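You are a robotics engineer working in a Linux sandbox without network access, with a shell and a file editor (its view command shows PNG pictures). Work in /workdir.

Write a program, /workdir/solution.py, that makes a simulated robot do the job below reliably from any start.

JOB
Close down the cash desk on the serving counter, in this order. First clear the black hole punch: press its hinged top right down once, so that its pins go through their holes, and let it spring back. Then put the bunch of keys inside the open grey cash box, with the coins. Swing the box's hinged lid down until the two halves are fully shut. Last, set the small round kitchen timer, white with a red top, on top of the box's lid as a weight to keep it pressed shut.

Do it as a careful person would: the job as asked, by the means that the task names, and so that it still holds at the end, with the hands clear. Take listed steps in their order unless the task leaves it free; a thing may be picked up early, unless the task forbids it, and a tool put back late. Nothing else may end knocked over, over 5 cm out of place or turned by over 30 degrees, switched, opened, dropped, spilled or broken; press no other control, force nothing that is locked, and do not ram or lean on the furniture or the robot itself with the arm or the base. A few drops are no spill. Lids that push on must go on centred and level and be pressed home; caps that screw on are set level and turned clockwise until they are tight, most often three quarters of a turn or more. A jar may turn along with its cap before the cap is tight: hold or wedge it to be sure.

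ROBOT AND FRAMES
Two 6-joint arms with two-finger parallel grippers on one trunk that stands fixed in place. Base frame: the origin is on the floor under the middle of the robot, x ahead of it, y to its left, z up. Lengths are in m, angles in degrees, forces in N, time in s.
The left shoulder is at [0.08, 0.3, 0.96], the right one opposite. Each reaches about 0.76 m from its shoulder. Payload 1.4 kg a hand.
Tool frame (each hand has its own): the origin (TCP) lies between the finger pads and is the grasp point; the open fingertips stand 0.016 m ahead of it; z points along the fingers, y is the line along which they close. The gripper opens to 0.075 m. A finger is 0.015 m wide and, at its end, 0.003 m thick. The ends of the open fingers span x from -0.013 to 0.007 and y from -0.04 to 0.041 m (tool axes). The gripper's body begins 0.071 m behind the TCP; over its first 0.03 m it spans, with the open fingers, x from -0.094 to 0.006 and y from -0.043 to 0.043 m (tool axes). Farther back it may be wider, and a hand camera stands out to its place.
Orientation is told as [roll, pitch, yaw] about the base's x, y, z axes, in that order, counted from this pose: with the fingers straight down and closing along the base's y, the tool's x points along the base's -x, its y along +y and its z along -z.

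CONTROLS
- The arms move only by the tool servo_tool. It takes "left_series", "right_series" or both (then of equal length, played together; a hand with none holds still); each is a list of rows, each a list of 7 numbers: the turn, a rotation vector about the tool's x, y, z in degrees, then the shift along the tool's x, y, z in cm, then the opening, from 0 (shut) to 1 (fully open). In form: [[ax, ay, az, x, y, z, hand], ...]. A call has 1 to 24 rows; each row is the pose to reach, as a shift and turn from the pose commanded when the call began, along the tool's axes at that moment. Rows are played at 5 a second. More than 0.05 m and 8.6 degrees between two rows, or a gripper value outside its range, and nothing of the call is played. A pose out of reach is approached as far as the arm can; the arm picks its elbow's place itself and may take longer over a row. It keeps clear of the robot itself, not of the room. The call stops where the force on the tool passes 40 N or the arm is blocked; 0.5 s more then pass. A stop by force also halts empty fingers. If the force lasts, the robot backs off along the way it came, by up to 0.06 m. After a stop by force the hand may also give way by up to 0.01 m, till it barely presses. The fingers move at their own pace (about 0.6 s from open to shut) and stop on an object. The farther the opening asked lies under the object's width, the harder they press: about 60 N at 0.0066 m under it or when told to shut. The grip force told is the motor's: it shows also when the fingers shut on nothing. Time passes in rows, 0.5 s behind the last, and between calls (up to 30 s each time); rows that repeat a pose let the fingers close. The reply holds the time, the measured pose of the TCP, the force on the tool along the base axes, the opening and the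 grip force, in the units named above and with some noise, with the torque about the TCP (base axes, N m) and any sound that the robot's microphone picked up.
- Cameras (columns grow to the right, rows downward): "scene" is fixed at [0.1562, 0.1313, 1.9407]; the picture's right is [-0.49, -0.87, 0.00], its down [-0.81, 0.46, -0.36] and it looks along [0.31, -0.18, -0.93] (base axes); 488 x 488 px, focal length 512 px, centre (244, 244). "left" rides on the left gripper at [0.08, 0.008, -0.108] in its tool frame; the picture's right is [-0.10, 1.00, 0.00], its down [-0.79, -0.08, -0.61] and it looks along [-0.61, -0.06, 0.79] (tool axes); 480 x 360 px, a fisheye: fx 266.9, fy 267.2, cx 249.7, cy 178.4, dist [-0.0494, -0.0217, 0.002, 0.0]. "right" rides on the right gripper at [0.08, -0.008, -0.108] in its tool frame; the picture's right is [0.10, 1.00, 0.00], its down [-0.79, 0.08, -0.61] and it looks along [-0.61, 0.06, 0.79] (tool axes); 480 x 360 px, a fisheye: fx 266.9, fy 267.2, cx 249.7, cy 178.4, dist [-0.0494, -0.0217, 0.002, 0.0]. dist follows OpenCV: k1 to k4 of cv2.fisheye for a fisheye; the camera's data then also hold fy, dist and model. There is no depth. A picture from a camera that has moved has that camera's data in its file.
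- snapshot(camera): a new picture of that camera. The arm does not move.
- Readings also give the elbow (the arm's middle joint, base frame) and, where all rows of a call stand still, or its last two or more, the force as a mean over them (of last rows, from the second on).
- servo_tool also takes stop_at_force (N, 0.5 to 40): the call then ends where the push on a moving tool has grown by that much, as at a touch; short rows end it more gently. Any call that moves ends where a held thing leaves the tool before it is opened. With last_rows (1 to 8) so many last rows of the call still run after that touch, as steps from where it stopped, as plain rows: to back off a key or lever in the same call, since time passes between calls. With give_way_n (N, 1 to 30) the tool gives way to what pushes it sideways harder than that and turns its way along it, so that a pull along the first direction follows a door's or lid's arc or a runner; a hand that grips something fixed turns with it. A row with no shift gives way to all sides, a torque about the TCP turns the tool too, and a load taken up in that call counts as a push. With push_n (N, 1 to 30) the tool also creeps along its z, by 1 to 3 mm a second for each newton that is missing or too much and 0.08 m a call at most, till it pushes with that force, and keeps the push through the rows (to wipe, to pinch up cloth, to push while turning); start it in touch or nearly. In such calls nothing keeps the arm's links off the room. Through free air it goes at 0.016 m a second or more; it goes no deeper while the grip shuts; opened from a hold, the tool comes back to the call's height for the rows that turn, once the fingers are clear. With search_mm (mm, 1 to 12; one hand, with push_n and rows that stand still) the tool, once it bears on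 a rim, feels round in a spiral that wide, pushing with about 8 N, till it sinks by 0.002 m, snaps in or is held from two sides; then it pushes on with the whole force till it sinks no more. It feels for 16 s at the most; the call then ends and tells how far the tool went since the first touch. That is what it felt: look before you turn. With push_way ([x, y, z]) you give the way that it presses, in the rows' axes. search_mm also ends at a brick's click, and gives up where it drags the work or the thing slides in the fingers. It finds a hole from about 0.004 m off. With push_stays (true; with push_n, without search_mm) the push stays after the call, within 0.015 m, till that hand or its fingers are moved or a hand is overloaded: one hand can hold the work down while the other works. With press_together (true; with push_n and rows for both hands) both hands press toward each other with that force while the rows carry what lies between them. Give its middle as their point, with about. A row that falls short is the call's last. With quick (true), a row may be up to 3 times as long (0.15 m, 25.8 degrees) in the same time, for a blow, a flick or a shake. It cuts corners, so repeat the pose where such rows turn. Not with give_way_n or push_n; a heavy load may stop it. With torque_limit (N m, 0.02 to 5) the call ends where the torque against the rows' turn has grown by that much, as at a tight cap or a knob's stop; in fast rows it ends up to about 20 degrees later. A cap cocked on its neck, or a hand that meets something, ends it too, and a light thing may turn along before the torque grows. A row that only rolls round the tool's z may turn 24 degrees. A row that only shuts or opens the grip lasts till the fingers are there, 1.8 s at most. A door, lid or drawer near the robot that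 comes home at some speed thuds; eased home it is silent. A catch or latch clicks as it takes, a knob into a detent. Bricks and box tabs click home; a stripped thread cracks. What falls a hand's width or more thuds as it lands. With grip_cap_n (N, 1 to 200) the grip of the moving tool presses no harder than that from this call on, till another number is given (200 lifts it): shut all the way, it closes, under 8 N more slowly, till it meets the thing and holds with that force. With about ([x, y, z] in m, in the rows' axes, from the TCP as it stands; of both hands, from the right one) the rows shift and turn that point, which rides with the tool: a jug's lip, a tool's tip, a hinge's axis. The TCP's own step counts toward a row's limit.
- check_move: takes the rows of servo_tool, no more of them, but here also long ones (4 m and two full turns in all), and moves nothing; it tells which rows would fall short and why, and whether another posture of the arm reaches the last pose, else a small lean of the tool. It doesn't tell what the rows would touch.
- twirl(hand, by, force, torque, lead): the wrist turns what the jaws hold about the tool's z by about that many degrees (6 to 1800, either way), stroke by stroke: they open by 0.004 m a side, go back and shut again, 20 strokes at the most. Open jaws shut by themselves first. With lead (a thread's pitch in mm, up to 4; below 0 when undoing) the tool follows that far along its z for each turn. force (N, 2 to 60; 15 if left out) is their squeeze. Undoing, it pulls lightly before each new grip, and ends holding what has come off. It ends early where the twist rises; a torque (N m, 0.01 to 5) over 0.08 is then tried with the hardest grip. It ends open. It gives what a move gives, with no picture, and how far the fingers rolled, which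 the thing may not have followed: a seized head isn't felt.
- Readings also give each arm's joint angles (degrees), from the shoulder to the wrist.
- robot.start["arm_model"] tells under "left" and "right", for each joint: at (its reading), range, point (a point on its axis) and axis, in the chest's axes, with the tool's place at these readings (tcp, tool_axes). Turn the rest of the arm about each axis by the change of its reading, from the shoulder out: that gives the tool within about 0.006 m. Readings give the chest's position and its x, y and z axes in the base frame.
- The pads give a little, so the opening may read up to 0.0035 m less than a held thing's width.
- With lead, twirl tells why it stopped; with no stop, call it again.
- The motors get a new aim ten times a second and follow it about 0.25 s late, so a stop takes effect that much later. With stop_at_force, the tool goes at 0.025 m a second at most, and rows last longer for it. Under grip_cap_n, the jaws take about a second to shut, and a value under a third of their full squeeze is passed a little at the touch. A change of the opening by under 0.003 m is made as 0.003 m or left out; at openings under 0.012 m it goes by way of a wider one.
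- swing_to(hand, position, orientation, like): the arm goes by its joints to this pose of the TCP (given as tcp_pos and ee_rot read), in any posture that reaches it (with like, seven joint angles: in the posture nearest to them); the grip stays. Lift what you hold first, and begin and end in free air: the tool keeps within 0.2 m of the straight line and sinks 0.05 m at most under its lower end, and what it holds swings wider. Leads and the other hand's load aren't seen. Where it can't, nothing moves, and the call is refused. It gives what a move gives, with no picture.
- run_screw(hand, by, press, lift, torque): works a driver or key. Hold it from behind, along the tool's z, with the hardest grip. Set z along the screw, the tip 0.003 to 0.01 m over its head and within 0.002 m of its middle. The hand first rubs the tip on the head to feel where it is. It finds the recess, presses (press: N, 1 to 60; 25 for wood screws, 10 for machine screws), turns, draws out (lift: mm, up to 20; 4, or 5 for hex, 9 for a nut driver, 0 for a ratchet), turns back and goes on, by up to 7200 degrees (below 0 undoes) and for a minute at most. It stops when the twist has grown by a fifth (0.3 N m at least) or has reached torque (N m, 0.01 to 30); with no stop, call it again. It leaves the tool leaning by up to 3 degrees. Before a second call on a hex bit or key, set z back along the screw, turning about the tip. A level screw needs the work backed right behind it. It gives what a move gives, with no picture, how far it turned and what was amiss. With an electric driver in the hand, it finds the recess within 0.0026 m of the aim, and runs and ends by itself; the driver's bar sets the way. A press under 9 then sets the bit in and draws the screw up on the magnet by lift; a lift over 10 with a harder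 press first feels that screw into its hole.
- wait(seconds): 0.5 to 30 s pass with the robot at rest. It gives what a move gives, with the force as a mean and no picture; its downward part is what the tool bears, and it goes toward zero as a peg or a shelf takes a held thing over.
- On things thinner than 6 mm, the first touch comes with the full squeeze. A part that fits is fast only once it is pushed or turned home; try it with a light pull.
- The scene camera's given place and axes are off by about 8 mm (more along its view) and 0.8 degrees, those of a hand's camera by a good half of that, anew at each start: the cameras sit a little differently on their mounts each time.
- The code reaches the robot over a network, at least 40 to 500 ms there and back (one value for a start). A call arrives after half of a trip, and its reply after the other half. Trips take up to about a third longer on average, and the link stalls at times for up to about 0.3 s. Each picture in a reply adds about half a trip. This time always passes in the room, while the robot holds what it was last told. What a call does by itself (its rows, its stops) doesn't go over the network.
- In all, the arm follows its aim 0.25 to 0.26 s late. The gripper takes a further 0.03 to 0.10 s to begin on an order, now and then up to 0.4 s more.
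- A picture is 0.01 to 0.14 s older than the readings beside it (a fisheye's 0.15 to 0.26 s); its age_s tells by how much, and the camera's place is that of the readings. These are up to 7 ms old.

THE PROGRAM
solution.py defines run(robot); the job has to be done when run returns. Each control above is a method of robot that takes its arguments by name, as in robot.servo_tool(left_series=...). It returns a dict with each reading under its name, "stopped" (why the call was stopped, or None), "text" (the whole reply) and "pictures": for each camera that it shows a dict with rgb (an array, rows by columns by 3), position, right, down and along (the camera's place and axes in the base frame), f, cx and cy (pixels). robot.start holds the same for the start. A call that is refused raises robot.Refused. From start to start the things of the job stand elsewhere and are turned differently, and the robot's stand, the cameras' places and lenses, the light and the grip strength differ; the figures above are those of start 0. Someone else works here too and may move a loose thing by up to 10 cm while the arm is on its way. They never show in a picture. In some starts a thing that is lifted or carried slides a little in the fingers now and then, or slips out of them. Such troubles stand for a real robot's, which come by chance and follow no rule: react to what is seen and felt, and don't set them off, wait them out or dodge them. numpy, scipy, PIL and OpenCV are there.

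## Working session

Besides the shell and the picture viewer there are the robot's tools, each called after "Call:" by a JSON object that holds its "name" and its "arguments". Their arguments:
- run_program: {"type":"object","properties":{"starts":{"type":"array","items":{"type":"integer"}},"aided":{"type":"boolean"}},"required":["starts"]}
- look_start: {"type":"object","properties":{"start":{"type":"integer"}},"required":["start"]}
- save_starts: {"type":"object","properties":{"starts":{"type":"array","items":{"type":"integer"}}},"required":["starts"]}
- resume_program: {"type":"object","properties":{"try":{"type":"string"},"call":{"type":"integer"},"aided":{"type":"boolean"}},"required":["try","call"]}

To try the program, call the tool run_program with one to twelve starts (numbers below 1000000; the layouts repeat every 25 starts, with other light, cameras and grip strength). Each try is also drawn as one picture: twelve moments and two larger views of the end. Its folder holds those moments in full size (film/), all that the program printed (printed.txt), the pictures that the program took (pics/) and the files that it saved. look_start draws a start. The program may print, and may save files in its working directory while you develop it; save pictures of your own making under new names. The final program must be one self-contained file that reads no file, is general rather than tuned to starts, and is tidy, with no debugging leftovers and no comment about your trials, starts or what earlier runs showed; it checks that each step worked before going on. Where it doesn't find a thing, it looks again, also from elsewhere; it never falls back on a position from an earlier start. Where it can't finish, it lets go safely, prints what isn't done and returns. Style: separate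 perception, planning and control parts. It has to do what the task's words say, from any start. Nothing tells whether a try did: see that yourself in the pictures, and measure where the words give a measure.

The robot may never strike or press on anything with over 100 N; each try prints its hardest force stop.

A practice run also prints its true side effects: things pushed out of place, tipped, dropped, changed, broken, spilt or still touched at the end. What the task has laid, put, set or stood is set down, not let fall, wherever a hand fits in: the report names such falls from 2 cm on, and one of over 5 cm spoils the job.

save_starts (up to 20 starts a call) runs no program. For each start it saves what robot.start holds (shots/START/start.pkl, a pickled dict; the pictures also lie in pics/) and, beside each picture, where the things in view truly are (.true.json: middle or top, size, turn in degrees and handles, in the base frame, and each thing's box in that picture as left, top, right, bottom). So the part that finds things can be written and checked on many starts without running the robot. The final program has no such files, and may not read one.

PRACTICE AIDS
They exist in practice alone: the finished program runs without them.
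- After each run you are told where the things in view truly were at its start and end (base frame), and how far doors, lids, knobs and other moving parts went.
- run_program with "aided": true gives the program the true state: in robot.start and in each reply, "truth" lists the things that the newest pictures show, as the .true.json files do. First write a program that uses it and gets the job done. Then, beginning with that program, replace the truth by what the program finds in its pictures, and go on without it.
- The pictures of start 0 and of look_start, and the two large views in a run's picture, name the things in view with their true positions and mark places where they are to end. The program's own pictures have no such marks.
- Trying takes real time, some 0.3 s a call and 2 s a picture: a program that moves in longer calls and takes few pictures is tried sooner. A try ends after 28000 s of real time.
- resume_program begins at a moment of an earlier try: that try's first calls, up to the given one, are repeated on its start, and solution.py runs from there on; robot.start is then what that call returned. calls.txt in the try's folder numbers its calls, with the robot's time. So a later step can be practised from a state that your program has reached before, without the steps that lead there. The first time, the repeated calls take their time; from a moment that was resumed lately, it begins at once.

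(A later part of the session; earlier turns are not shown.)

```bash
cd /workdir; cat src/a_geometry.py src/b_shapes.py src/c_vision.py
```

```text
"""Close down the cash desk: clear the punch, stow the keys, shut the box, weight its lid.

The file has five parts: geometry, the shapes of things, perception, planning and control.
All lengths are in metres and all poses in the robot's base frame.
"""
from contextlib import suppress
from dataclasses import dataclass, replace
from itertools import product

import cv2
import numpy as np
from scipy.optimize import least_squares
from scipy.spatial import ConvexHull
from scipy.spatial.transform import Rotation

# ======================================================================================
# Geometry
# ======================================================================================

UP = np.array([0.0, 0.0, 1.0])
FINGERS_DOWN = np.diag([-1.0, 1.0, -1.0])
RNG = np.random.default_rng(0)


def unit(v):
    return v / (np.linalg.norm(v, axis=-1, keepdims=True) + 1e-12)


def turn(axis, degrees):
    """Rotation matrices about the coordinate axis 0, 1 or 2."""
    angle = np.radians(np.asarray(degrees, float))
    i, j = (axis + 1) % 3, (axis + 2) % 3
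    m = np.zeros(angle.shape + (3, 3))
    m[..., axis, axis] = 1.0
    m[..., i, i] = m[..., j, j] = np.cos(angle)
    m[..., j, i] = np.sin(angle)
    m[..., i, j] = -np.sin(angle)
    return m


def from_rotvec(degrees):
    return Rotation.from_rotvec(degrees, degrees=True).as_matrix()


def to_rotvec(matrix):
    return Rotation.from_matrix(matrix).as_rotvec(degrees=True)


def pointing(azimuth, tilt, roll=0.0, lean=0.0):
    """Tool axes for fingers raised by `tilt` from straight down, toward `azimuth`."""
    return turn(2, azimuth) @ turn(0, lean) @ turn(1, -np.asarray(tilt)) @ turn(2, roll) @ FINGERS_DOWN


@dataclass
class Pose:
    """A place `p` and axes `R`; both may carry leading axes for a batch of poses."""
    p: np.ndarray
    R: np.ndarray

    def __getitem__(self, index):
        return Pose(self.p[index], self.R[index])

    def __matmul__(self, other):
        return Pose(self.at(other.p), self.R @ other.R)

    def at(self, point):
        """One local point, or one for each pose of the batch, in the outer frame."""
        return self.p + (self.R @ np.asarray(point, float)[..., None])[..., 0]

    def apply(self, points):
        """A list of local points in the outer frame, for each pose of the batch."""
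        return self.p[..., None, :] + points @ np.swapaxes(self.R, -1, -2)

    def inverse(self):
        back = np.swapaxes(self.R, -1, -2)
        return Pose(-(back @ self.p[..., None])[..., 0], back)

    def shifted(self, shift):
        return Pose(self.p + shift, self.R)

    def backed(self, distance):
        return self.shifted(-distance * self.R[..., 2])

    @property
    def yaw(self):
        return np.degrees(np.arctan2(self.R[..., 1, 0], self.R[..., 0, 0]))


def standing(x, y, z, yaw=0.0):
    return Pose(np.stack(np.broadcast_arrays(x, y, z), -1).astype(float), turn(2, yaw + 0.0 * np.asarray(x)))


def stack(poses, axis=0):
    return Pose(np.stack([q.p for q in poses], axis), np.stack([q.R for q in poses], axis))


def combinations(*choices):
    """Every combination of the choices, as one flat array for each of them."""
    return [part.ravel() for part in np.meshgrid(*choices, indexing="ij")]


def apart(a, b):
    """Distance and angle between two poses."""
    return np.linalg.norm(a.p - b.p), np.linalg.norm(to_rotvec(a.R.T @ b.R))


def upright(pose, level=None):
    return standing(*pose.p[:2], pose.p[2] if level is None else level, pose.yaw)


def between(a, b, step, turn_step):
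    """Poses on the straight way from a (left out) to b."""
    swing = to_rotvec(a.R.T @ b.R)
    count = int(np.ceil(max(np.linalg.norm(b.p - a.p) / step, np.linalg.norm(swing) / turn_step, 1.0)))
    return [Pose(a.p + t * (b.p - a.p), a.R @ from_rotvec(t * swing)) for t in np.arange(1, count + 1) / count]


def rounded_rectangle(half_x, half_y, radius, z, per_corner=4):
    """Corners of a level loop, counter-clockwise."""
    angle = np.radians(np.add.outer([0, 90, 180, 270], np.linspace(0, 90, per_corner))).ravel()
    sign = np.repeat([[1, 1], [-1, 1], [-1, -1], [1, -1]], per_corner, axis=0)
    xy = sign * [half_x - radius, half_y - radius] + radius * np.c_[np.cos(angle), np.sin(angle)]
    return np.c_[xy, np.full(len(xy), z)]


def circle(radius, z, count=32):
    angle = np.linspace(0, 2 * np.pi, count, endpoint=False)
    return np.c_[radius * np.cos(angle), radius * np.sin(angle), np.full(count, z)]


def cuboid(xs, ys, zs):
    return np.array([(x, y, z) for x in xs for y in ys for z in zs], float)


def sample_line(corners, spacing, closed=False):
    """Evenly spaced points along a polyline, and its direction at each of them."""
    corners = np.asarray(corners, float)
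    if closed:
        corners = np.vstack([corners, corners[:1]])
    legs = np.diff(corners, axis=0)
    run = np.r_[0.0, np.cumsum(np.linalg.norm(legs, axis=1))]
    count = max(1, round(run[-1] / spacing))
    marks = (np.arange(count) + 0.5) * run[-1] / count
    leg = np.searchsorted(run, marks) - 1
    return corners[leg] + unit(legs[leg]) * (marks - run[leg])[:, None], unit(legs[leg])


class Solid:
    """The convex hull of some points."""

    def __init__(self, *points):
        points = np.vstack(points)
        hull = ConvexHull(points)
        self.points = points[hull.vertices]
        self.planes = np.unique(hull.equations.round(6), axis=0)

    def moved(self, pose):
        return Solid(pose.apply(self.points))

    def outline(self, eye):
        """Corners of the silhouette as seen from `eye`, clockwise in a picture."""
        rays = self.points - eye
        ahead = unit(unit(rays).mean(0))
        right = unit(np.cross(ahead, np.eye(3)[np.argmin(np.abs(ahead))]))
        flat = np.c_[rays @ right, rays @ np.cross(ahead, right)] / np.maximum(rays @ ahead, 1e-4)[:, None]
        return self.points[ConvexHull(flat).vertices]

    def hides(self, points, eye, grow):
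        """Which points the solid, grown by `grow`, hides from `eye`."""
        at_point = points @ self.planes[:, :3].T + self.planes[:, 3] - grow
        at_eye = eye @ self.planes[:, :3].T + self.planes[:, 3] - grow
        crossing = at_point / np.where(np.abs(at_point - at_eye) < 1e-9, 1e-9, at_point - at_eye)
        enters = np.where(at_point > 0, crossing, 0.0).max(1)
        leaves = np.where(at_eye > 0, crossing, 1.0).min(1)
        return (enters < leaves) & ~((at_point > 0) & (at_eye > 0)).any(1)


# ======================================================================================
# Shapes of the hand and of the things
# ======================================================================================

COUNTER_Z = 0.88
FULL_OPENING = 0.075
TIP = np.array([0.0, 0.0, 0.0155])
CAMERA_IN_TOOL = np.array([0.08, 0.0, -0.108])

# Sections of a finger in the tool frame: z, far x, near x, thickness at the near and far edge.
FINGER_SECTIONS = ((0.015, -0.0055, 0.007, 0.0018, 0.0018), (-0.014, -0.027, 0.007, 0.007, 0.004),
                   (-0.046, -0.047, 0.007, 0.020, 0.016), (-0.066, -0.088, 0.007, 0.0235, 0.0235))
PALM = Solid(cuboid((-0.094, 0.006), (-0.044, 0.044), (-0.101, -0.071)))
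FINGER_RACK = Solid(cuboid((-0.02, 0.006), (-0.04, 0.04), (-0.071, -0.061)))


def finger_corners(side, width):
    """Corners of each section: far inner, near inner, near outer, far outer."""
    corners = [[(far, 0, z), (near, 0, z), (near, thick_near, z), (far, thick_far, z)]
               for z, far, near, thick_near, thick_far in FINGER_SECTIONS]
    return (np.array(corners) + [0, width / 2, 0]) * [1, side, 1]


def hand_solids(width):
    fingers = [finger_corners(side, width) for side in (1, -1)]
    return [Solid(a, b) for finger in fingers for a, b in zip(finger, finger[1:])] + [PALM, FINGER_RACK]


def finger_edges(width):
    """The fingers' silhouette as their own camera sees it."""
    lines = [sample_line(np.vstack([c[2::-1, 0], c[:3, 2]]), 0.002)
             for c in (finger_corners(side, width) for side in (1, -1))]
    return [np.vstack(part) for part in zip(*lines)]


# The box's frame: x along the hinge, y from the front to the hinge, origin under its middle.
BOX_HALF = np.array([0.125, 0.084])
BOX_RIM_Z = 0.053
BOX_FLOOR_Z = 0.0055
COIN_TOP_Z = 0.006
HINGE = np.array([0.0, 0.086, 0.054])
LID_THICK = 0.0305
LID_TOP_Z = HINGE[2] + LID_THICK
LID_OPEN = 105.0
HANDLE_HALF = np.array([0.055, 0.005])
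BOX_RIM = rounded_rectangle(*BOX_HALF, 0.011, BOX_RIM_Z)
BOX_BASE = Solid(BOX_RIM, rounded_rectangle(0.119, 0.0765, 0.011, 0.001))
BOX_FLOOR = rounded_rectangle(0.1175, 0.0748, 0.008, BOX_FLOOR_Z)
LID_RIM = rounded_rectangle(*BOX_HALF, 0.011, 0.0)
LID_SHOULDER = rounded_rectangle(0.1228, 0.0812, 0.011, 0.0237)
LID = Solid(LID_RIM, LID_SHOULDER, rounded_rectangle(0.111, 0.070, 0.011, LID_THICK))
HANDLE = Solid(cuboid((-0.045, 0.045), (-0.002, 0.002), (LID_THICK + 0.005, LID_THICK + 0.009)))


def lid_pose(angle):
    """The lid's frame in the box's frame; its origin is the middle of the lid's rim."""
    axes = turn(0, -np.asarray(angle, float))
    return Pose(HINGE - axes @ (HINGE * [1, 1, 0]), axes)


def box_parts(angle):
    """The solids of the box with its lid at this angle, and its sharp rims."""
    lid = lid_pose(angle)
    return [BOX_BASE, LID.moved(lid), HANDLE.moved(lid)], [BOX_RIM, lid.apply(LID_RIM), lid.apply(LID_SHOULDER)]


SHUT_BOX = [Solid(BOX_BASE.points, lid_pose(0.0).apply(LID.points)), HANDLE.moved(lid_pose(0.0))], []


# The punch's frame: x from the lever's raised end to its hinge.
PUNCH_PIVOT = np.array([0.029, 0.0, 0.034])
PUNCH_BUTTON = np.array([-0.036, 0.0, 0.0722])
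PUNCH_LIP = np.array([[-0.045, 0.045, 0.0613], [-0.045, -0.045, 0.0613]])
PUNCH_STROKE = 16.0
PUNCH_BASE = Solid(*(rounded_rectangle(0.0525, 0.0575, 0.011, z) for z in (0.0, 0.011)))
PUNCH_FRAME = Solid(cuboid((0.0, 0.04), (-0.0486, 0.0486), (0.007, 0.04)))
PUNCH_LEVER = Solid([(x, side * y, z) for side in (1, -1) for x, y, z in (
    (-0.044, 0.051, 0.074), (-0.048, 0.049, 0.070), (-0.045, 0.053, 0.0613), (-0.025, 0.051, 0.0703),
    (0.0, 0.051, 0.0607), (0.02, 0.051, 0.049), (0.0377, 0.053, 0.035), (0.0377, 0.053, 0.03))])


def lever_pose(angle):
    axes = turn(1, -np.asarray(angle, float))
    return Pose(PUNCH_PIVOT - axes @ PUNCH_PIVOT, axes)


def punch_parts(angle=0.0):
    return [PUNCH_BASE, PUNCH_FRAME, PUNCH_LEVER.moved(lever_pose(angle))], []


TIMER_RADIUS = 0.031
TIMER_HEIGHT = 0.061
TIMER_CAP = Solid(circle(0.0304, 0.0485), circle(0.0279, 0.0564), circle(0.019, TIMER_HEIGHT))
TIMER = Solid(TIMER_CAP.points, circle(TIMER_RADIUS, 0.0))
TIMER_CAP_SIDE = circle(0.0295, 0.0522, 24)
TIMER_SEAMS = [circle(TIMER_RADIUS, 0.0321), circle(TIMER_RADIUS, 0.0339), circle(0.0304, 0.0487)]

# The keys' frame: x from the ring along the middle key; the uppermost key lies toward +y.
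KEY_RING = np.array([-0.021, 0.0, 0.0])
KEY_THICK = 0.0066
KEY_BLADE = Pose(KEY_RING, turn(2, 32)) @ standing(0.041, 0, 0)
KEY_BLADE_WIDTH = 0.008
KEY_OUTLINE = np.vstack([circle(0.036, z, 12) for z in (0.0, KEY_THICK)])
# Points on the blue head, which is the lowest or, with the bunch turned over, the uppermost.
KEY_BLUE = (np.array([[-0.006, -0.018, 0.002], [-0.0105, -0.015, 0.002], [-0.0015, -0.014, 0.002]]),
            np.array([[-0.005, 0.017, KEY_THICK], [0.001, 0.008, KEY_THICK], [-0.006, 0.002, KEY_THICK]]))


def key_edges():
    """Edges of the ring and the three keys as they show from above."""
    blade = [(0.029, 0.004), (0.053, 0.004), (0.057, 0.0), (0.053, -0.004), (0.029, -0.004)]
    half_head = np.array([(0.009, -0.0109), (0.026, -0.0109), (0.0282, -0.009), (0.0282, -0.002)])
    top_head = rounded_rectangle(0.0106, 0.0109, 0.003, 0.0)[list(range(16)) + [0], :2] + [0.0176, 0.0]
    lines = [sample_line(circle(0.0129, 0.0037)[8:26] + KEY_RING, 0.003)]
    for angle, z, head in ((32, KEY_THICK, top_head), (0, 0.0044, half_head - 0.0005), (-32, 0.0024, half_head)):
        for flat in (blade, head):
            lines.append(sample_line(Pose(KEY_RING, turn(2, angle)).apply(np.c_[flat, np.full(len(flat), z)]), 0.003))
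    return [np.vstack(part) for part in zip(*lines)]


# ======================================================================================
# Perception
# ======================================================================================

# What a fit's match has to gain for a correction as large as the expected one.
PRIOR = 0.003


class View:
    """A picture with its camera."""

    def __init__(self, picture):
        self.rgb = picture["rgb"]
        u, _, v = np.linalg.svd(np.array([picture["right"], picture["down"], picture["along"]], float).T)
        self.pose = Pose(np.array(picture["position"], float), u @ v)
        self.focal = np.array([picture["f"], picture.get("fy", picture["f"])])
        self.centre = np.array([picture["cx"], picture["cy"]]) - 0.5
        self.lens = np.array(picture["dist"]) if picture.get("model") == "fisheye" else None
        rows, cols = np.indices(self.rgb.shape[:2])
        self.blind = (self.lens is not None) & (np.hypot(cols - self.centre[0], rows - self.centre[1]) > self.focal[0])

    def _stretch(self, angle):
        k, s = self.lens, angle * angle
        return 1 + s * (k[0] + s * (k[1] + s * (k[2] + s * k[3])))

    def project(self, points):
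        v = (points - self.pose.p) @ self.pose.R
        if self.lens is None:
            return v[..., :2] / np.maximum(v[..., 2:], 1e-3) * self.focal + self.centre
        off = np.hypot(v[..., 0], v[..., 1]) + 1e-12
        angle = np.minimum(np.arctan2(off, v[..., 2]), 1.5)
        return v[..., :2] * (angle * self._stretch(angle) / off)[..., None] * self.focal + self.centre

    def rays(self, pixels):
        flat = (np.asarray(pixels, float) - self.centre) / self.focal
        if self.lens is None:
            return unit(np.concatenate([flat, np.ones_like(flat[..., :1])], -1)) @ self.pose.R.T
        angle = radius = np.linalg.norm(flat, axis=-1, keepdims=True)
        for _ in range(10):
            angle = np.minimum(radius / self._stretch(angle), 1.5)
        return np.concatenate([unit(flat) * np.sin(angle), np.cos(angle)], -1) @ self.pose.R.T

    def on_level(self, pixels, z):
        rays = self.rays(pixels)
        return self.pose.p + rays * (z - self.pose.p[2]) / np.minimum(rays[..., 2:], -1e-3)

    def sample(self, image, points, outside=0):
        """The image's values at a two-dimensional array of points."""
        pixels = self.project(points).astype(np.float32)
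        return cv2.remap(image, pixels, None, cv2.INTER_LINEAR, borderValue=outside)

    def sees(self, points):
        return self.sample(self.blind.astype(np.float32), points[None], 1)[0] < 0.01

    def cover(self, solids, pad):
        """Mark what lies behind these solids as not seen."""
        mask = np.zeros(self.blind.shape, np.uint8)
        for solid in solids:
            border = self.project(sample_line(solid.outline(self.pose.p), 0.003, closed=True)[0])
            cv2.fillPoly(mask, [border.round().astype(np.int32)], 1)
        self.blind |= cv2.dilate(mask, cv2.getStructuringElement(cv2.MORPH_ELLIPSE, (2 * pad + 1,) * 2)) > 0

    def cover_balls(self, centres, radii):
        corners = unit(RNG.normal(size=(60, 3)))
        self.cover([Solid(centre + radius * corners) for centre, radius in zip(centres, radii)], 2)

    def log_colours(self):
        return np.log(cv2.GaussianBlur(self.rgb.astype(np.float32), (0, 0), 0.8) + 25.0)


class EdgeMap:
    """How well each pixel passes for an edge of each direction, at several blurs.

    With `signed`, only edges count where the image falls toward the outside of a shape.
    """
    BINS = 24
    BLURS = (8.0, 4.0, 2.0, 1.0)

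    def __init__(self, view, image, typical, signed=False):
        self.view = view
        image = np.atleast_3d(image)
        gx, gy = (np.atleast_3d(cv2.Scharr(image, cv2.CV_32F, *d, scale=1 / 32)) for d in ((1, 0), (0, 1)))
        xx, xy, yy = (gx * gx).mean(2), (gx * gy).mean(2), (gy * gy).mean(2)
        size = np.sqrt(xx + yy)
        if signed:
            facing = np.arctan2(-gy.mean(2), -gx.mean(2))
        else:
            facing = 0.5 * np.arctan2(2 * xy, xx - yy)
        rows, cols = np.indices(size.shape, dtype=np.float32)
        dx, dy = 1.5 * np.cos(facing), 1.5 * np.sin(facing)
        beside = np.maximum(*(cv2.remap(size, cols + s * dx, rows + s * dy, cv2.INTER_LINEAR) for s in (1, -1)))
        crest = np.clip((size - beside) / (0.15 * size + 1e-6) + 0.5, 0, 1)
        strength = crest * size ** 2 / (size ** 2 + typical ** 2) * ~view.blind
        layers = []
        for k in range(self.BINS if signed else self.BINS // 2):
            agree = np.cos(facing - np.float32(2 * np.pi * k / self.BINS))
            layers.append(strength * (np.maximum(agree, 0) if signed else agree) ** 16)
        self.height, self.count = size.shape[0], len(layers)
        self.maps = {blur: np.vstack([cv2.GaussianBlur(layer, (0, 0), blur) for layer in layers]) * (0.6 + blur)
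                     for blur in self.BLURS}

    def response(self, poses, points, directions, blur=1.0):
        """The edge response at each model point, for each pose of a batch."""
        pixels = self.view.project(poses.apply(points))
        way = self.view.project(poses.apply(points + 0.001 * directions)) - pixels
        layer = np.round(np.arctan2(-way[..., 0], way[..., 1]) * self.BINS / (2 * np.pi)) % self.count
        inside = (pixels[..., 1] > 0) & (pixels[..., 1] < self.height - 1)
        pixels[..., 1] += layer * self.height
        return inside * cv2.remap(self.maps[blur], pixels.astype(np.float32), None, cv2.INTER_LINEAR)


def search(score, spread, blurs, count):
    """The small correction that maximises score(batch, blur), by the cross-entropy method."""
    spread = np.asarray(spread, float)
    mean, shape = np.zeros(len(spread)), np.eye(len(spread))
    best = mean
    for blur in np.repeat(blurs, 4):
        batch = np.vstack([best, RNG.multivariate_normal(mean, shape, count)])
        value = score(batch * spread, blur) - PRIOR * (batch ** 2).sum(1)
        elite = batch[np.argsort(-value)[:count // 12]]
        best, mean = elite[0], elite.mean(0)
        shape = 1.6 * np.cov(elite.T) + 0.1 * shape
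    return best * spread


def visible_edges(solids, creases, eye, spacing):
    """Points and directions along the outlines of the solids and along sharp creases."""
    loops = [solid.outline(eye) for solid in solids] + list(creases)
    points, directions = (np.vstack(part) for part in zip(*(sample_line(c, spacing, True) for c in loops)))
    seen = ~np.any([solid.hides(points, eye, -0.0012) for solid in solids], axis=0)
    return points[seen], directions[seen]
```

```bash
cd /workdir; cat src/d_find.py src/e_planning.py src/e_z_calibrate.py
```

```text
@dataclass
class Sighting:
    """Where a thing was seen, how well its edges matched (0 to 1) and which share of them was in view."""
    pose: Pose
    match: float = 0.0
    share: float = 0.0

    @property
    def merit(self):
        return self.match * min(1.0, self.share / 0.6) ** 0.5


def fit(edges, model, guess, spread, pivot=None, blurs=EdgeMap.BLURS, count=500, bonus=None):
    """Move the model (points, directions) from `guess` onto the picture's edges.

    `spread` tells how far: turns about `pivot` (degrees), shifts along x and y, and along the line of sight.
    """
    pivot = guess.p if pivot is None else pivot
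    ways = np.array([[1, 0, 0], [0, 1, 0], unit(edges.view.pose.p - guess.p)])

    def nudged(change):
        axes = from_rotvec(change[..., :3])
        return Pose(pivot + change[..., 3:] @ ways + axes @ (guess.p - pivot), axes @ guess.R)

    def score(change, blur):
        poses = nudged(change)
        return edges.response(poses, *model, blur).mean(1) + (bonus(poses) if bonus else 0.0)

    return judge(edges, model, nudged(search(score, spread, blurs, count)))


def judge(edges, model, pose):
    seen = edges.view.sees(pose.apply(model[0]))
    response = edges.response(pose[None], *model)[0]
    return Sighting(pose, response[seen].sum() / max(seen.sum(), 1), seen.mean())


def seen_from(view, parts, pose, spacing):
    return visible_edges(*parts, pose.inverse().at(view.pose.p), spacing)


def box_edges(view, pose, angle, spacing):
    """The box's edges as the view has them, with those of its floor that show through the opening."""
    parts, eye = box_parts(angle), pose.inverse().at(view.pose.p)
    floor = sample_line(BOX_FLOOR, spacing, True)
    at_rim = floor[0] + (eye - floor[0]) * (BOX_RIM_Z - BOX_FLOOR_Z) / max(eye[2] - BOX_FLOOR_Z, 1e-3)
    seen = np.all(np.abs(at_rim[:, :2]) < BOX_HALF - 0.004, axis=1) & ~parts[0][1].hides(floor[0], eye, 0.0)
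    return [np.vstack([outer, inner[seen]]) for outer, inner in zip(visible_edges(*parts, eye, spacing), floor)]


def colour_edges(view):
    return EdgeMap(view, view.log_colours(), 0.03)


def work_area(step):
    """A grid over the part of the counter that the arms can reach."""
    x, y = np.meshgrid(np.arange(0.34, 0.78, step), np.arange(-0.7, 0.6, step), indexing="ij")
    return np.stack([x, y, np.full(x.shape, COUNTER_Z)], -1)


def peaks(points, values, spacing, count):
    """Indices of the highest values whose points lie at least `spacing` from each other."""
    chosen, values = [], np.array(values, float)
    while len(chosen) < count and np.isfinite(values.max()):
        chosen.append(values.argmax())
        values[np.linalg.norm(points - points[chosen[-1]], axis=-1) < spacing] = -np.inf
    return chosen


def sweep(edges, model, places, yaws, blur, count, spacing):
    """The best few upright poses of a model among all these places and turns."""
    scores = np.array([edges.response(standing(*places.T, yaw), *model, blur).mean(1) for yaw in yaws])
    return [standing(*places[i], yaws[scores[:, i].argmax()]) for i in peaks(places, scores.max(0), spacing, count)]


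def flat_spread(shift, yaw):
    return [0.01, 0.01, yaw, shift, shift, 1e-5]


def find_box(view, edges, before=None):
    """Search a view from above for the box; gives its sighting and the lid's angle.

    A box that has been seen `before` may have had its lid moved since. What stands higher than
    the shut lid, a raised lid or else the handle, tells the lid's angle.
    """
    places = work_area(0.008).reshape(-1, 3)
    places = places[view.sees(places)]
    kinds = [(BOX_RIM, (LID_OPEN,))]
    if before is not None:
        kinds = [(BOX_RIM, (LID_OPEN, 95.0, 85.0, 75.0)), (lid_pose(0.0).apply(LID_SHOULDER), (0.0,))]
    found = []
    for top, angles in kinds:
        guesses = sweep(edges, sample_line(top, 0.025, True), places, np.arange(0, 180, 4.0), 2.0, 10, 0.025)
        guesses += [guess @ standing(0, 0, 0, 180) for guess in guesses]
        if before is not None:
            guesses = [guess for guess in guesses if apart(guess, before)[1] < 45][:4] + [upright(before, COUNTER_Z)]
        for guess, angle in product(guesses, angles):
            model = box_edges(view, guess, angle, 0.012)
            sighting = fit(edges, model, guess, flat_spread(0.005, 2.0), blurs=(2.0, 1.0), count=150)
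            high = model[0][:, 2] > LID_TOP_Z + 0.003
            found.append((sighting.merit + 0.5 * judge(edges, [part[high] for part in model], sighting.pose).merit, sighting, angle))
    _, best, angle = max(found, key=lambda f: f[0])
    return track_box(view, edges, best.pose, angle, [0.3, 0.3, 1.0, 0.005, 0.005, 0.01], best.pose.p), angle


def track_box(view, edges, guess, angle, spread, pivot):
    """Fit the box near where it is believed to be.

    Its edges lie close together, so several searches compete, and a shut box is first found by its outline.
    """
    def worth(sighting):
        change = sighting.pose @ guess.inverse()
        return sighting.match * sighting.share - PRIOR * np.sum(((change.at(pivot) - pivot) / spread[3]) ** 2
                                                                + (to_rotvec(change.R) / spread[2]) ** 2)

    model = box_edges(view, guess, angle, 0.01) if angle else seen_from(view, SHUT_BOX, guess, 0.01)
    searches = [(1.0, EdgeMap.BLURS)] + [(share, (4.0, 4.0, 2.0, 1.0)) for share in (1.0, 0.7, 0.7, 0.5)]
    rough = max((fit(edges, model, guess, share * np.array(spread), pivot, blurs, 300) for share, blurs in searches), key=worth)
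    model = box_edges(view, rough.pose, angle, 0.006)
    return fit(edges, model, rough.pose, np.minimum(spread, [1, 1, 1, 0.003, 0.003, 0.003]), pivot, (2.0, 1.0, 1.0))


def dark_edges(view):
    return EdgeMap(view, -view.log_colours().mean(2), 0.06, signed=True)


def track_punch(view, guess):
    """Fit the punch near where it is believed to be, by its dark base and the dark gap under its raised lever."""
    edges = dark_edges(view)
    sighting = Sighting(guess)
    for spread, blurs in (([0.3, 0.3, 4.0, 0.008, 0.008, 0.002], EdgeMap.BLURS), ([0.5, 0.5, 2.0, 0.003, 0.003, 0.003], (2.0, 1.0))):
        outline = seen_from(view, punch_parts(), sighting.pose, 0.003)
        low = outline[0][:, 2] < 0.012
        model = [np.vstack([part[low], lip]) for part, lip in zip(outline, sample_line(PUNCH_LIP, 0.003))]
        sighting = fit(edges, model, sighting.pose, spread, blurs=blurs)
    return sighting


def lever_is_up(view, punch):
    """Whether the lever's lip shows at the height where it rests."""
    rests = punch @ lever_pose(np.arange(-2.0, 3.0))
    return dark_edges(view).response(rests, *sample_line(PUNCH_LIP, 0.003), 2.0).mean(1).max() > 0.2


def find_punch(view):
    """Search a view from above for the punch: dark all round its outline, and plain on top."""
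    colours = view.log_colours()
    dark = dark_edges(view)
    places = work_area(0.008).reshape(-1, 3)
    places = places[view.sees(places)]
    foot = sample_line(rounded_rectangle(0.0525, 0.0575, 0.011, 0.02)[::-1], 0.015, True)
    top = PUNCH_PIVOT + np.array([(x, y, 0.008 - 0.45 * x) for x in np.linspace(-0.06, -0.01, 9)
                                  for y in np.linspace(-0.04, 0.04, 11)])
    found = []
    for pose in sweep(dark, foot, places, np.arange(-45, 45, 9.0), 4.0, 8, 0.06):
        model = seen_from(view, punch_parts(), pose, 0.005)
        sighting = fit(dark, model, pose, flat_spread(0.008, 6.0), blurs=(4.0, 2.0, 1.0), count=200)
        surface = view.sample(colours, sighting.pose.apply(top)[None])[0]
        mottled = np.diff(np.percentile(surface.mean(1), [10, 90]))[0]
        tinted = np.median(surface[:, 0] - 2 * surface[:, 1] + surface[:, 2])
        found.append(replace(sighting, match=sighting.match - 0.5 * max(mottled - 0.3, 0) - 2 * max(tinted - 0.06, 0)))
    return max(found, key=lambda s: s.merit)


def redness(view):
    colours = view.log_colours()
    return colours[..., 0] - np.maximum(colours[..., 1], colours[..., 2]) - np.abs(colours[..., 1] - colours[..., 2])


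def find_timer(view, level, depth_spread=1e-5):
    """Search for the timer's red cap, the timer standing at height `level`."""
    red = redness(view)
    edges = EdgeMap(view, red, 0.05, signed=True)
    mask = (red > 0.42) & (view.rgb[..., 0] > 60) & ~view.blind
    _, _, stats, centres = cv2.connectedComponentsWithStats(mask.astype(np.uint8))
    disc = np.vstack([circle(r, 0.057, 12) for r in (0.008, 0.016, 0.024)])
    found = [Sighting(standing(0, 0, level))]
    for index in 1 + np.argsort(-stats[1:, cv2.CC_STAT_AREA])[:8]:
        guess = standing(*view.on_level(centres[index], level + 0.055)[:2], level)
        if stats[index, cv2.CC_STAT_AREA] < 40 or not (0.3 < guess.p[0] < 0.85 and abs(guess.p[1]) < 0.75):
            continue
        model = seen_from(view, ([TIMER_CAP], []), guess, 0.003)
        sighting = fit(edges, model, guess, [0.01, 0.01, 0.01, 0.012, 0.012, depth_spread], count=300)
        inside = sighting.pose.apply(disc)
        inside = inside[view.sees(inside)]
        filled = np.mean(view.sample(red, inside[None]) > 0.15) if len(inside) else 0.0
        found.append(replace(sighting, match=sighting.match * filled))
    return max(found, key=lambda s: s.merit)


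def track_timer(view, guess, shift, tilt):
    """Fit the whole timer near where it is believed to be."""
    edges, sighting = colour_edges(view), Sighting(guess)
    for share, blurs in ((1.0, EdgeMap.BLURS), (0.4, (2.0, 1.0))):
        model = seen_from(view, ([TIMER], TIMER_SEAMS), sighting.pose, 0.003)
        spread = share * np.array([tilt, tilt, 0.01, shift, shift, shift])
        sighting = fit(edges, model, sighting.pose, spread, sighting.pose.at(0.03 * UP), blurs)
    cap = sighting.pose.apply(TIMER_CAP_SIDE)
    near_side = cap[np.argsort(np.linalg.norm(cap - view.pose.p, axis=1))[:5]]
    return sighting if np.median(view.sample(redness(view), near_side[None])) > 0.15 else Sighting(guess)


def find_keys(view, edges, level, depth_spread=1e-5):
    """Search for the keys at height `level`: a small blue patch with three blades beside it."""
    colours = view.log_colours()
    blue = colours[..., 2] - 0.5 * (colours[..., 0] + colours[..., 1])
    grid = work_area(0.002) * [1, 1, 0] + level * UP
    plan = view.sample(blue, grid)
    plan = cv2.GaussianBlur(plan, (0, 0), 1.5) - cv2.medianBlur(np.uint8(np.clip(plan * 200 + 128, 0, 255)), 21) / 200 + 0.64
    plan[view.sample(view.blind.astype(np.float32), grid, 1) > 0] = -np.inf
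    model = key_edges()
    beside = sample_line(circle(0.052, 0.0), 0.008, True)[0]
    found = [Sighting(standing(0, 0, level))]
    yaws = turn(2, np.arange(0, 360, 6.0))
    for spot, head in product(grid.reshape(-1, 3)[peaks(grid.reshape(-1, 3), plan.ravel(), 0.03, 6)], KEY_BLUE):
        around = np.median(view.sample(blue, spot + beside[None]))

        def blueness(poses):
            return np.clip(view.sample(blue, poses.apply(head)).mean(1) - around, 0, 0.3)

        middle = view.on_level(view.project(spot), level + head[0, 2])
        poses = Pose(middle - yaws @ head.mean(0), yaws)
        blurs = (4.0, 2.0, 1.0) if np.linalg.norm(spot - view.pose.p) < 0.001 * view.focal[0] else (2.0, 1.0, 1.0)
        rough = edges.response(poses, *model, blurs[0]).mean(1)
        for i in peaks(poses.R[:, 0], rough, 0.3, 3):
            sighting = fit(edges, model, poses[i], [0.01, 0.01, 6.0, 0.003, 0.003, depth_spread],
                           blurs=blurs, count=250, bonus=blueness)
            crossed = judge(edges, (model[0], np.cross(model[1], UP)), sighting.pose).match
            found.append(replace(sighting, match=sighting.match - crossed + 0.5 * blueness(sighting.pose[None])[0]))
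    return max(found, key=lambda s: s.merit)


def find_mount(view, tool, width):
    """Where the hand's camera truly sits in the tool frame, from how it sees its fingers."""
    spread = [0.2, 0.2, 0.2, 0.004, 0.004, 0.004]
    sighting = fit(colour_edges(view), finger_edges(width), tool, spread, count=800)
    return (sighting.pose if sighting.match > 0.25 else tool).inverse() @ view.pose


# ======================================================================================
# Planning
# ======================================================================================

SIDES = {"left": 1.0, "right": -1.0}
SHOULDER_OUT, UPPER_ARM, FOREARM, WRIST_LINK = 0.02, 0.26395, 0.25224, 0.074
ELBOW_OFFSET = 13.76
WRIST_IN_TOOL = np.array([-0.0425, 0.0, -0.1667])
LEAST_BEND = 9.0
JOINT_LIMITS = np.array([[-102, 102], [-62, 117], [ELBOW_OFFSET + LEAST_BEND, 174], [-87.5, 87.5], [-87.5, 87.5], [-117.5, 117.5]])
# Plans keep off the limits, so that there is room left to correct the arm's sag.
JOINT_RANGE = JOINT_LIMITS + np.c_[[1.5, 1.5, 9.0, 1.5, 1.5, 1.5], np.full(6, -1.5)]
JOINT_LEVERS = np.array([0.45, 0.4, 0.35, 0.25, 0.18, 0.1]) * np.pi / 180

# Balls that cover the hand behind its fingers: x, y, z in the tool frame and radius.
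HAND_BALLS = np.array([(x, y, -0.085, 0.021) for x in (-0.08, -0.056, -0.032, -0.008) for y in (-0.03, 0.0, 0.03)]
                      + [(-0.0425, 0.0, z, 0.036) for z in (-0.115, -0.145)]
                      + [(x, 0.0, -0.125, 0.015) for x in (0.0, 0.02, 0.04, 0.06)]
                      + [(0.09, y, -0.114, 0.022) for y in (-0.008, 0.008)])
ARM_RADII = np.array([0.04] * 7 + [0.037] * 2 + [0.035] * 2)


def finger_points(width):
    """Points along the fingers' edges, by finger (+y first), from the tips on."""
    corners = np.array([finger_corners(side, width) for side in (1, -1)])
    levels = [a + t * (b - a) for a, b in zip(corners.swapaxes(0, 1), corners.swapaxes(0, 1)[1:]) for t in (0, 1 / 3, 2 / 3)]
    return np.concatenate(levels + [corners[:, -1]], axis=1)


@dataclass
class Block:
    """An obstacle: a box with rounded upright edges, or only the wall round it."""
    pose: Pose
    half: tuple
    radius: float = 0.0
    hollow: bool = False
    doubt: float = 0.0

    def distance(self, points):
        x, y, z = np.moveaxis(np.abs((points - self.pose.p) @ self.pose.R) - self.half, -1, 0)
        across = corner_distance(x + self.radius, y + self.radius) - self.radius
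        return corner_distance(np.abs(across + 0.003) - 0.003 if self.hollow else across, z) - self.doubt


def corner_distance(a, b):
    return np.hypot(np.maximum(a, 0), np.maximum(b, 0)) + np.minimum(np.maximum(a, b), 0)


def slab(xs, ys, zs):
    bounds = np.array([xs, ys, zs], float)
    return Block(Pose(bounds.mean(1), np.eye(3)), np.diff(bounds)[:, 0] / 2)


def upright_block(pose, half, height, radius=0.011, hollow=False):
    return Block(pose @ standing(0, 0, height / 2), (*half, height / 2), radius, hollow)


class ArmModel:
    """An arm's kinematics and body, with what is known of the error of its readings."""

    def __init__(self, hand, joint_error=np.zeros(6), shift=np.zeros(3)):
        self.hand = hand
        self.joint_error = joint_error
        self.base = np.array([0.06, 0.3 * SIDES[hand], 0.96]) + shift

    def true(self, read):
        return self.pose(ArmModel(self.hand).joints(read))

    def read(self, true):
        return ArmModel(self.hand).pose(self.joints(true))

    def bearing(self, point):
        return np.degrees(np.arctan2(point[..., 1] - self.base[1], point[..., 0] - self.base[0]))

    def joints(self, pose):
        wrist = pose.at(WRIST_IN_TOOL)
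        pan = self.bearing(wrist)
        m = turn(2, -pan) @ pose.R @ FINGERS_DOWN
        pitch = np.arctan2(m[..., 0, 2], m[..., 2, 2]) + np.pi
        out = np.linalg.norm((wrist - self.base)[..., :2], axis=-1) - SHOULDER_OUT - WRIST_LINK * np.sin(pitch)
        up = wrist[..., 2] - self.base[2] - WRIST_LINK * np.cos(pitch)
        stretch = (out ** 2 + up ** 2 - UPPER_ARM ** 2 - FOREARM ** 2) / (2 * UPPER_ARM * FOREARM)
        bend = np.arccos(np.clip(stretch, -1, np.cos(np.radians(LEAST_BEND))))
        lift = np.arctan2(out, up) - np.arctan2(FOREARM * np.sin(bend), UPPER_ARM + FOREARM * np.cos(bend))
        elbow = bend + np.radians(ELBOW_OFFSET)
        return np.degrees(np.stack([np.radians(pan), lift, elbow, pitch - lift - elbow, np.arcsin(np.clip(-m[..., 1, 2], -1, 1)),
                                    np.arctan2(m[..., 1, 0], m[..., 1, 1])], -1)) - self.joint_error

    def within_limits(self, pose):
        """The pose itself, or the one that the arm can take in its stead."""
        return self.pose(self.joints(pose).clip(*JOINT_LIMITS.T))

    def slack(self, pose):
        """By how many degrees the joints stay inside their ranges; below zero out of reach."""
        joints = self.joints(pose)
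        return np.minimum(joints - JOINT_RANGE[:, 0], JOINT_RANGE[:, 1] - joints).min(-1)

    def _links(self, joints):
        pan, lift, elbow, pitch, yaw, roll = np.moveaxis(joints + self.joint_error, -1, 0)
        upper, fore, last = (turn(2, pan) @ turn(1, a) for a in (lift, lift + elbow - ELBOW_OFFSET, lift + elbow + pitch))
        middle = self.base + SHOULDER_OUT * turn(2, pan)[..., 0] + UPPER_ARM * upper[..., 2]
        wrist = middle + FOREARM * fore[..., 2] + WRIST_LINK * last[..., 2]
        axes = last @ FINGERS_DOWN @ turn(0, yaw) @ turn(2, roll) @ FINGERS_DOWN
        balls = [middle + t * FOREARM * fore[..., 2] for t in np.linspace(0, 1, 7)]
        balls += [wrist - t * last[..., 2] for t in (0.037, 0.0)] + [wrist - t * last[..., 0] for t in (0.03, 0.06)]
        return Pose(wrist - axes @ WRIST_IN_TOOL, axes), np.stack(balls, -2)

    def pose(self, joints):
        return self._links(joints)[0]

    def balls(self, pose):
        """Centres and radii of balls that cover forearm and hand, less the fingers."""
        centres = np.concatenate([pose.apply(HAND_BALLS[:, :3]), self._links(self.joints(pose))[1]], -2)
        return centres, np.r_[HAND_BALLS[:, 3], ARM_RADII]

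    def gaps(self, pose, width, blocks, touchable=(), load=None):
        """The gap between the arm and each obstacle. The fingers and their load may meet what is `touchable`."""
        body, radii = self.balls(pose)
        ends = finger_points(width).reshape(-1, 3)
        ends = pose.apply(ends if load is None else np.vstack([ends, load]))
        gaps = np.stack([(block.distance(body) - radii).min(-1) for block in (*blocks, *touchable)], -1)
        for i, block in enumerate(blocks):
            gaps[..., i] = np.minimum(gaps[..., i], block.distance(ends).min(-1))
        return gaps


@dataclass
class Desk:
    """Where the things of the job are believed to be. All that lies behind them counts as taken."""
    box: Pose = None
    lid: float = LID_OPEN
    punch: Pose = None
    timer: Pose = None
    keys: Pose = None
    back: float = 0.5
    doubt: float = 0.0

    def extend(self):
        """Move the back of the free room behind every thing that has been seen."""
        shapes = ((self.box, np.vstack([part.points for part in box_parts(self.lid)[0]])), (self.punch, PUNCH_BASE.points),
                  (self.timer, TIMER.points), (self.keys, circle(0.04, 0.0)))
        self.back = max([self.back] + [pose.apply(points)[:, 0].max() + 0.03 for pose, points in shapes if pose is not None])

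    def over_box(self, pose, inset):
        """Whether a thing's middle is at least `inset` inside the box's outline."""
        return pose is not None and bool(np.all(np.abs(self.box.inverse().at(pose.p)[:2]) < BOX_HALF - inset))

    def timer_on_lid(self):
        """Whether the timer stands on the shut lid, and not on its handle."""
        return self.lid == 0.0 and self.over_box(self.timer, 0.015) and abs(self.box.inverse().at(self.timer.p)[1]) > 0.03

    def lid_block(self, angle):
        return upright_block(self.box @ lid_pose(angle), BOX_HALF, LID_THICK)

    def _named(self):
        blocks = {"counter": slab((0.0, 2), (-2, 2), (0, COUNTER_Z)),
                  "back": slab((self.back, 2), (-2, 2), (0, 2)),
                  "robot": slab((-1, 0.14), (-0.1, 0.1), (0, 2))}
        if self.box is None:
            blocks["unknown"] = slab((0.34, 2), (-2, 2), (0, COUNTER_Z + 0.24))
        else:
            blocks["walls"] = upright_block(self.box, BOX_HALF, BOX_RIM_Z, hollow=True)
            blocks["lid"] = self.lid_block(self.lid)
            blocks["handle"] = upright_block(self.box @ lid_pose(self.lid), HANDLE_HALF, LID_THICK + 0.011, 0.004)
        if self.punch is not None:
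            blocks["punch"] = upright_block(self.punch, (0.051, 0.0545), 0.074)
        if self.timer is not None:
            blocks["timer"] = upright_block(self.timer, (TIMER_RADIUS,) * 2, TIMER_HEIGHT, TIMER_RADIUS)
        return blocks

    def blocks(self, *without):
        return [block for name, block in self._named().items() if name not in without]

    def in_transit(self):
        """Obstacles on a long way: there the hand also keeps above small things, wherever they are."""
        return [replace(block, doubt=self.doubt) for block in self.blocks()] + [slab((0.0, 2), (-2, 2), (0, COUNTER_Z + 0.055))]

    def only(self, *names):
        return [block for name, block in self._named().items() if name in names]


def joint_path(corners, count):
    """`count` joint vectors along each leg between the corners (batch, corner, joint)."""
    t = np.linspace(0, 1, count + 1)[1:, None]
    legs = corners[..., :-1, None, :] + t * np.diff(corners, axis=-2)[..., None, :]
    return legs.reshape(*corners.shape[:-2], -1, 6)


def joint_length(corners):
    return np.linalg.norm(np.diff(corners, axis=-2) * JOINT_LEVERS, axis=-1).sum(-1)


def plan_route(arm, start, goal, width, blocks, load=None):
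    """Joint corners of a way through free air, or None.

    Near its ends it may pass each obstacle as closely as they do. A load is carried as low as
    it can be, and not out over the counter's front edge.
    """
    wanted, front = (0.03, -1.0) if load is None else (0.025, min(start.p[0], goal.p[0]) - 0.015)
    ends = stack([start, goal])
    first, last = arm.joints(ends)
    gap_first, gap_last = arm.gaps(ends, width, blocks, load=load)

    def rate(corners):
        """What each way lacks in room, and its cost."""
        poses = arm.pose(joint_path(corners, 18))
        allowed = np.minimum(gap_first + 0.25 * np.linalg.norm(poses.p - start.p, axis=-1, keepdims=True),
                             gap_last + 0.25 * np.linalg.norm(poses.p - goal.p, axis=-1, keepdims=True))
        lacking = np.minimum(allowed - 0.003, wanted) - arm.gaps(poses, width, blocks, load=load)
        lacking = np.maximum(lacking.max(-1), front - poses.p[..., 0]).clip(0).max(-1)
        height = 0.0 if load is None else poses.p[..., 2].max(-1)
        return lacking, joint_length(corners) + 2 * height + 30 * lacking + (lacking > 0)

    def scattered(corners, scale):
        noise = RNG.normal(size=corners[:, 1:-1].shape) * [12, 14, 14, 20, 15, 20] * RNG.uniform(0.2, 1.0, (len(corners), 1, 1))
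        middle = (corners[:, 1:-1] + scale * noise).clip(JOINT_RANGE[:, 0] + 3, JOINT_RANGE[:, 1] - 3)
        return np.concatenate([corners[:, :1], middle, corners[:, -1:]], axis=1)

    if rate(np.array([first, last]))[0] == 0:
        return np.array([first, last])
    for vias in (1, 2, 3, 3) if load is None else (2, 3, 3):
        share = np.pad(np.sort(RNG.random((1500, vias)), axis=1), ((0, 0), (1, 1)), constant_values=(0, 1))
        ways = first + share[..., None] * (last - first)
        ways[:, 1:-1] += [0, -8, -4, 0, 0, 0]
        ways = scattered(ways, 1.5)
        tight = arm.gaps(arm.pose(ways[:, 1:-1]), width, blocks, load=load).min((1, 2)) < wanted
        ways = ways[np.argsort(joint_length(ways) + 10 * tight)[:150]]
        for generation in range(14):
            lacking, cost = rate(ways)
            best = np.argsort(cost)[:6]
            if lacking[best[0]] == 0 and (load is None or generation == 13):
                return ways[best[0]]
            ways = np.concatenate([ways[best], scattered(np.repeat(ways[best], 8, axis=0), 0.6 * 0.87 ** generation)])
    return None


def calibrate(looks, box):
    """Each arm's errors, the box's true place and which of the looks agree with these.

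    A look holds a hand, its joint readings and its tool's pose in the box's frame.
    """
    usual = np.array([1.0, 2.0, 2.0, 3.5, 2.0, 2.5, 0.008, 0.008, 0.006])

    def unpack(x):
        errors = x[3:].reshape(2, 9) * usual
        models = {hand: ArmModel(hand, e[:6], e[6:]) for hand, e in zip(SIDES, errors)}
        return models, standing(*(box.p[:2] + 0.015 * x[:2]), COUNTER_Z, box.yaw + x[2])

    def misfit(x):
        models, place = unpack(x)
        pairs = [(models[hand].pose(joints), place @ tool) for hand, joints, tool in looks]
        return np.concatenate([x] + [np.r_[(a.p - b.p) / 0.003, to_rotvec(a.R @ b.R.T) / 0.6] for a, b in pairs])

    solution = least_squares(misfit, np.zeros(21), loss="soft_l1", f_scale=2.0)
    solution = least_squares(misfit, solution.x, loss="cauchy", f_scale=2.5)
    return *unpack(solution.x), np.abs(solution.fun[21:]).reshape(-1, 6).max(1) < 4.5
```

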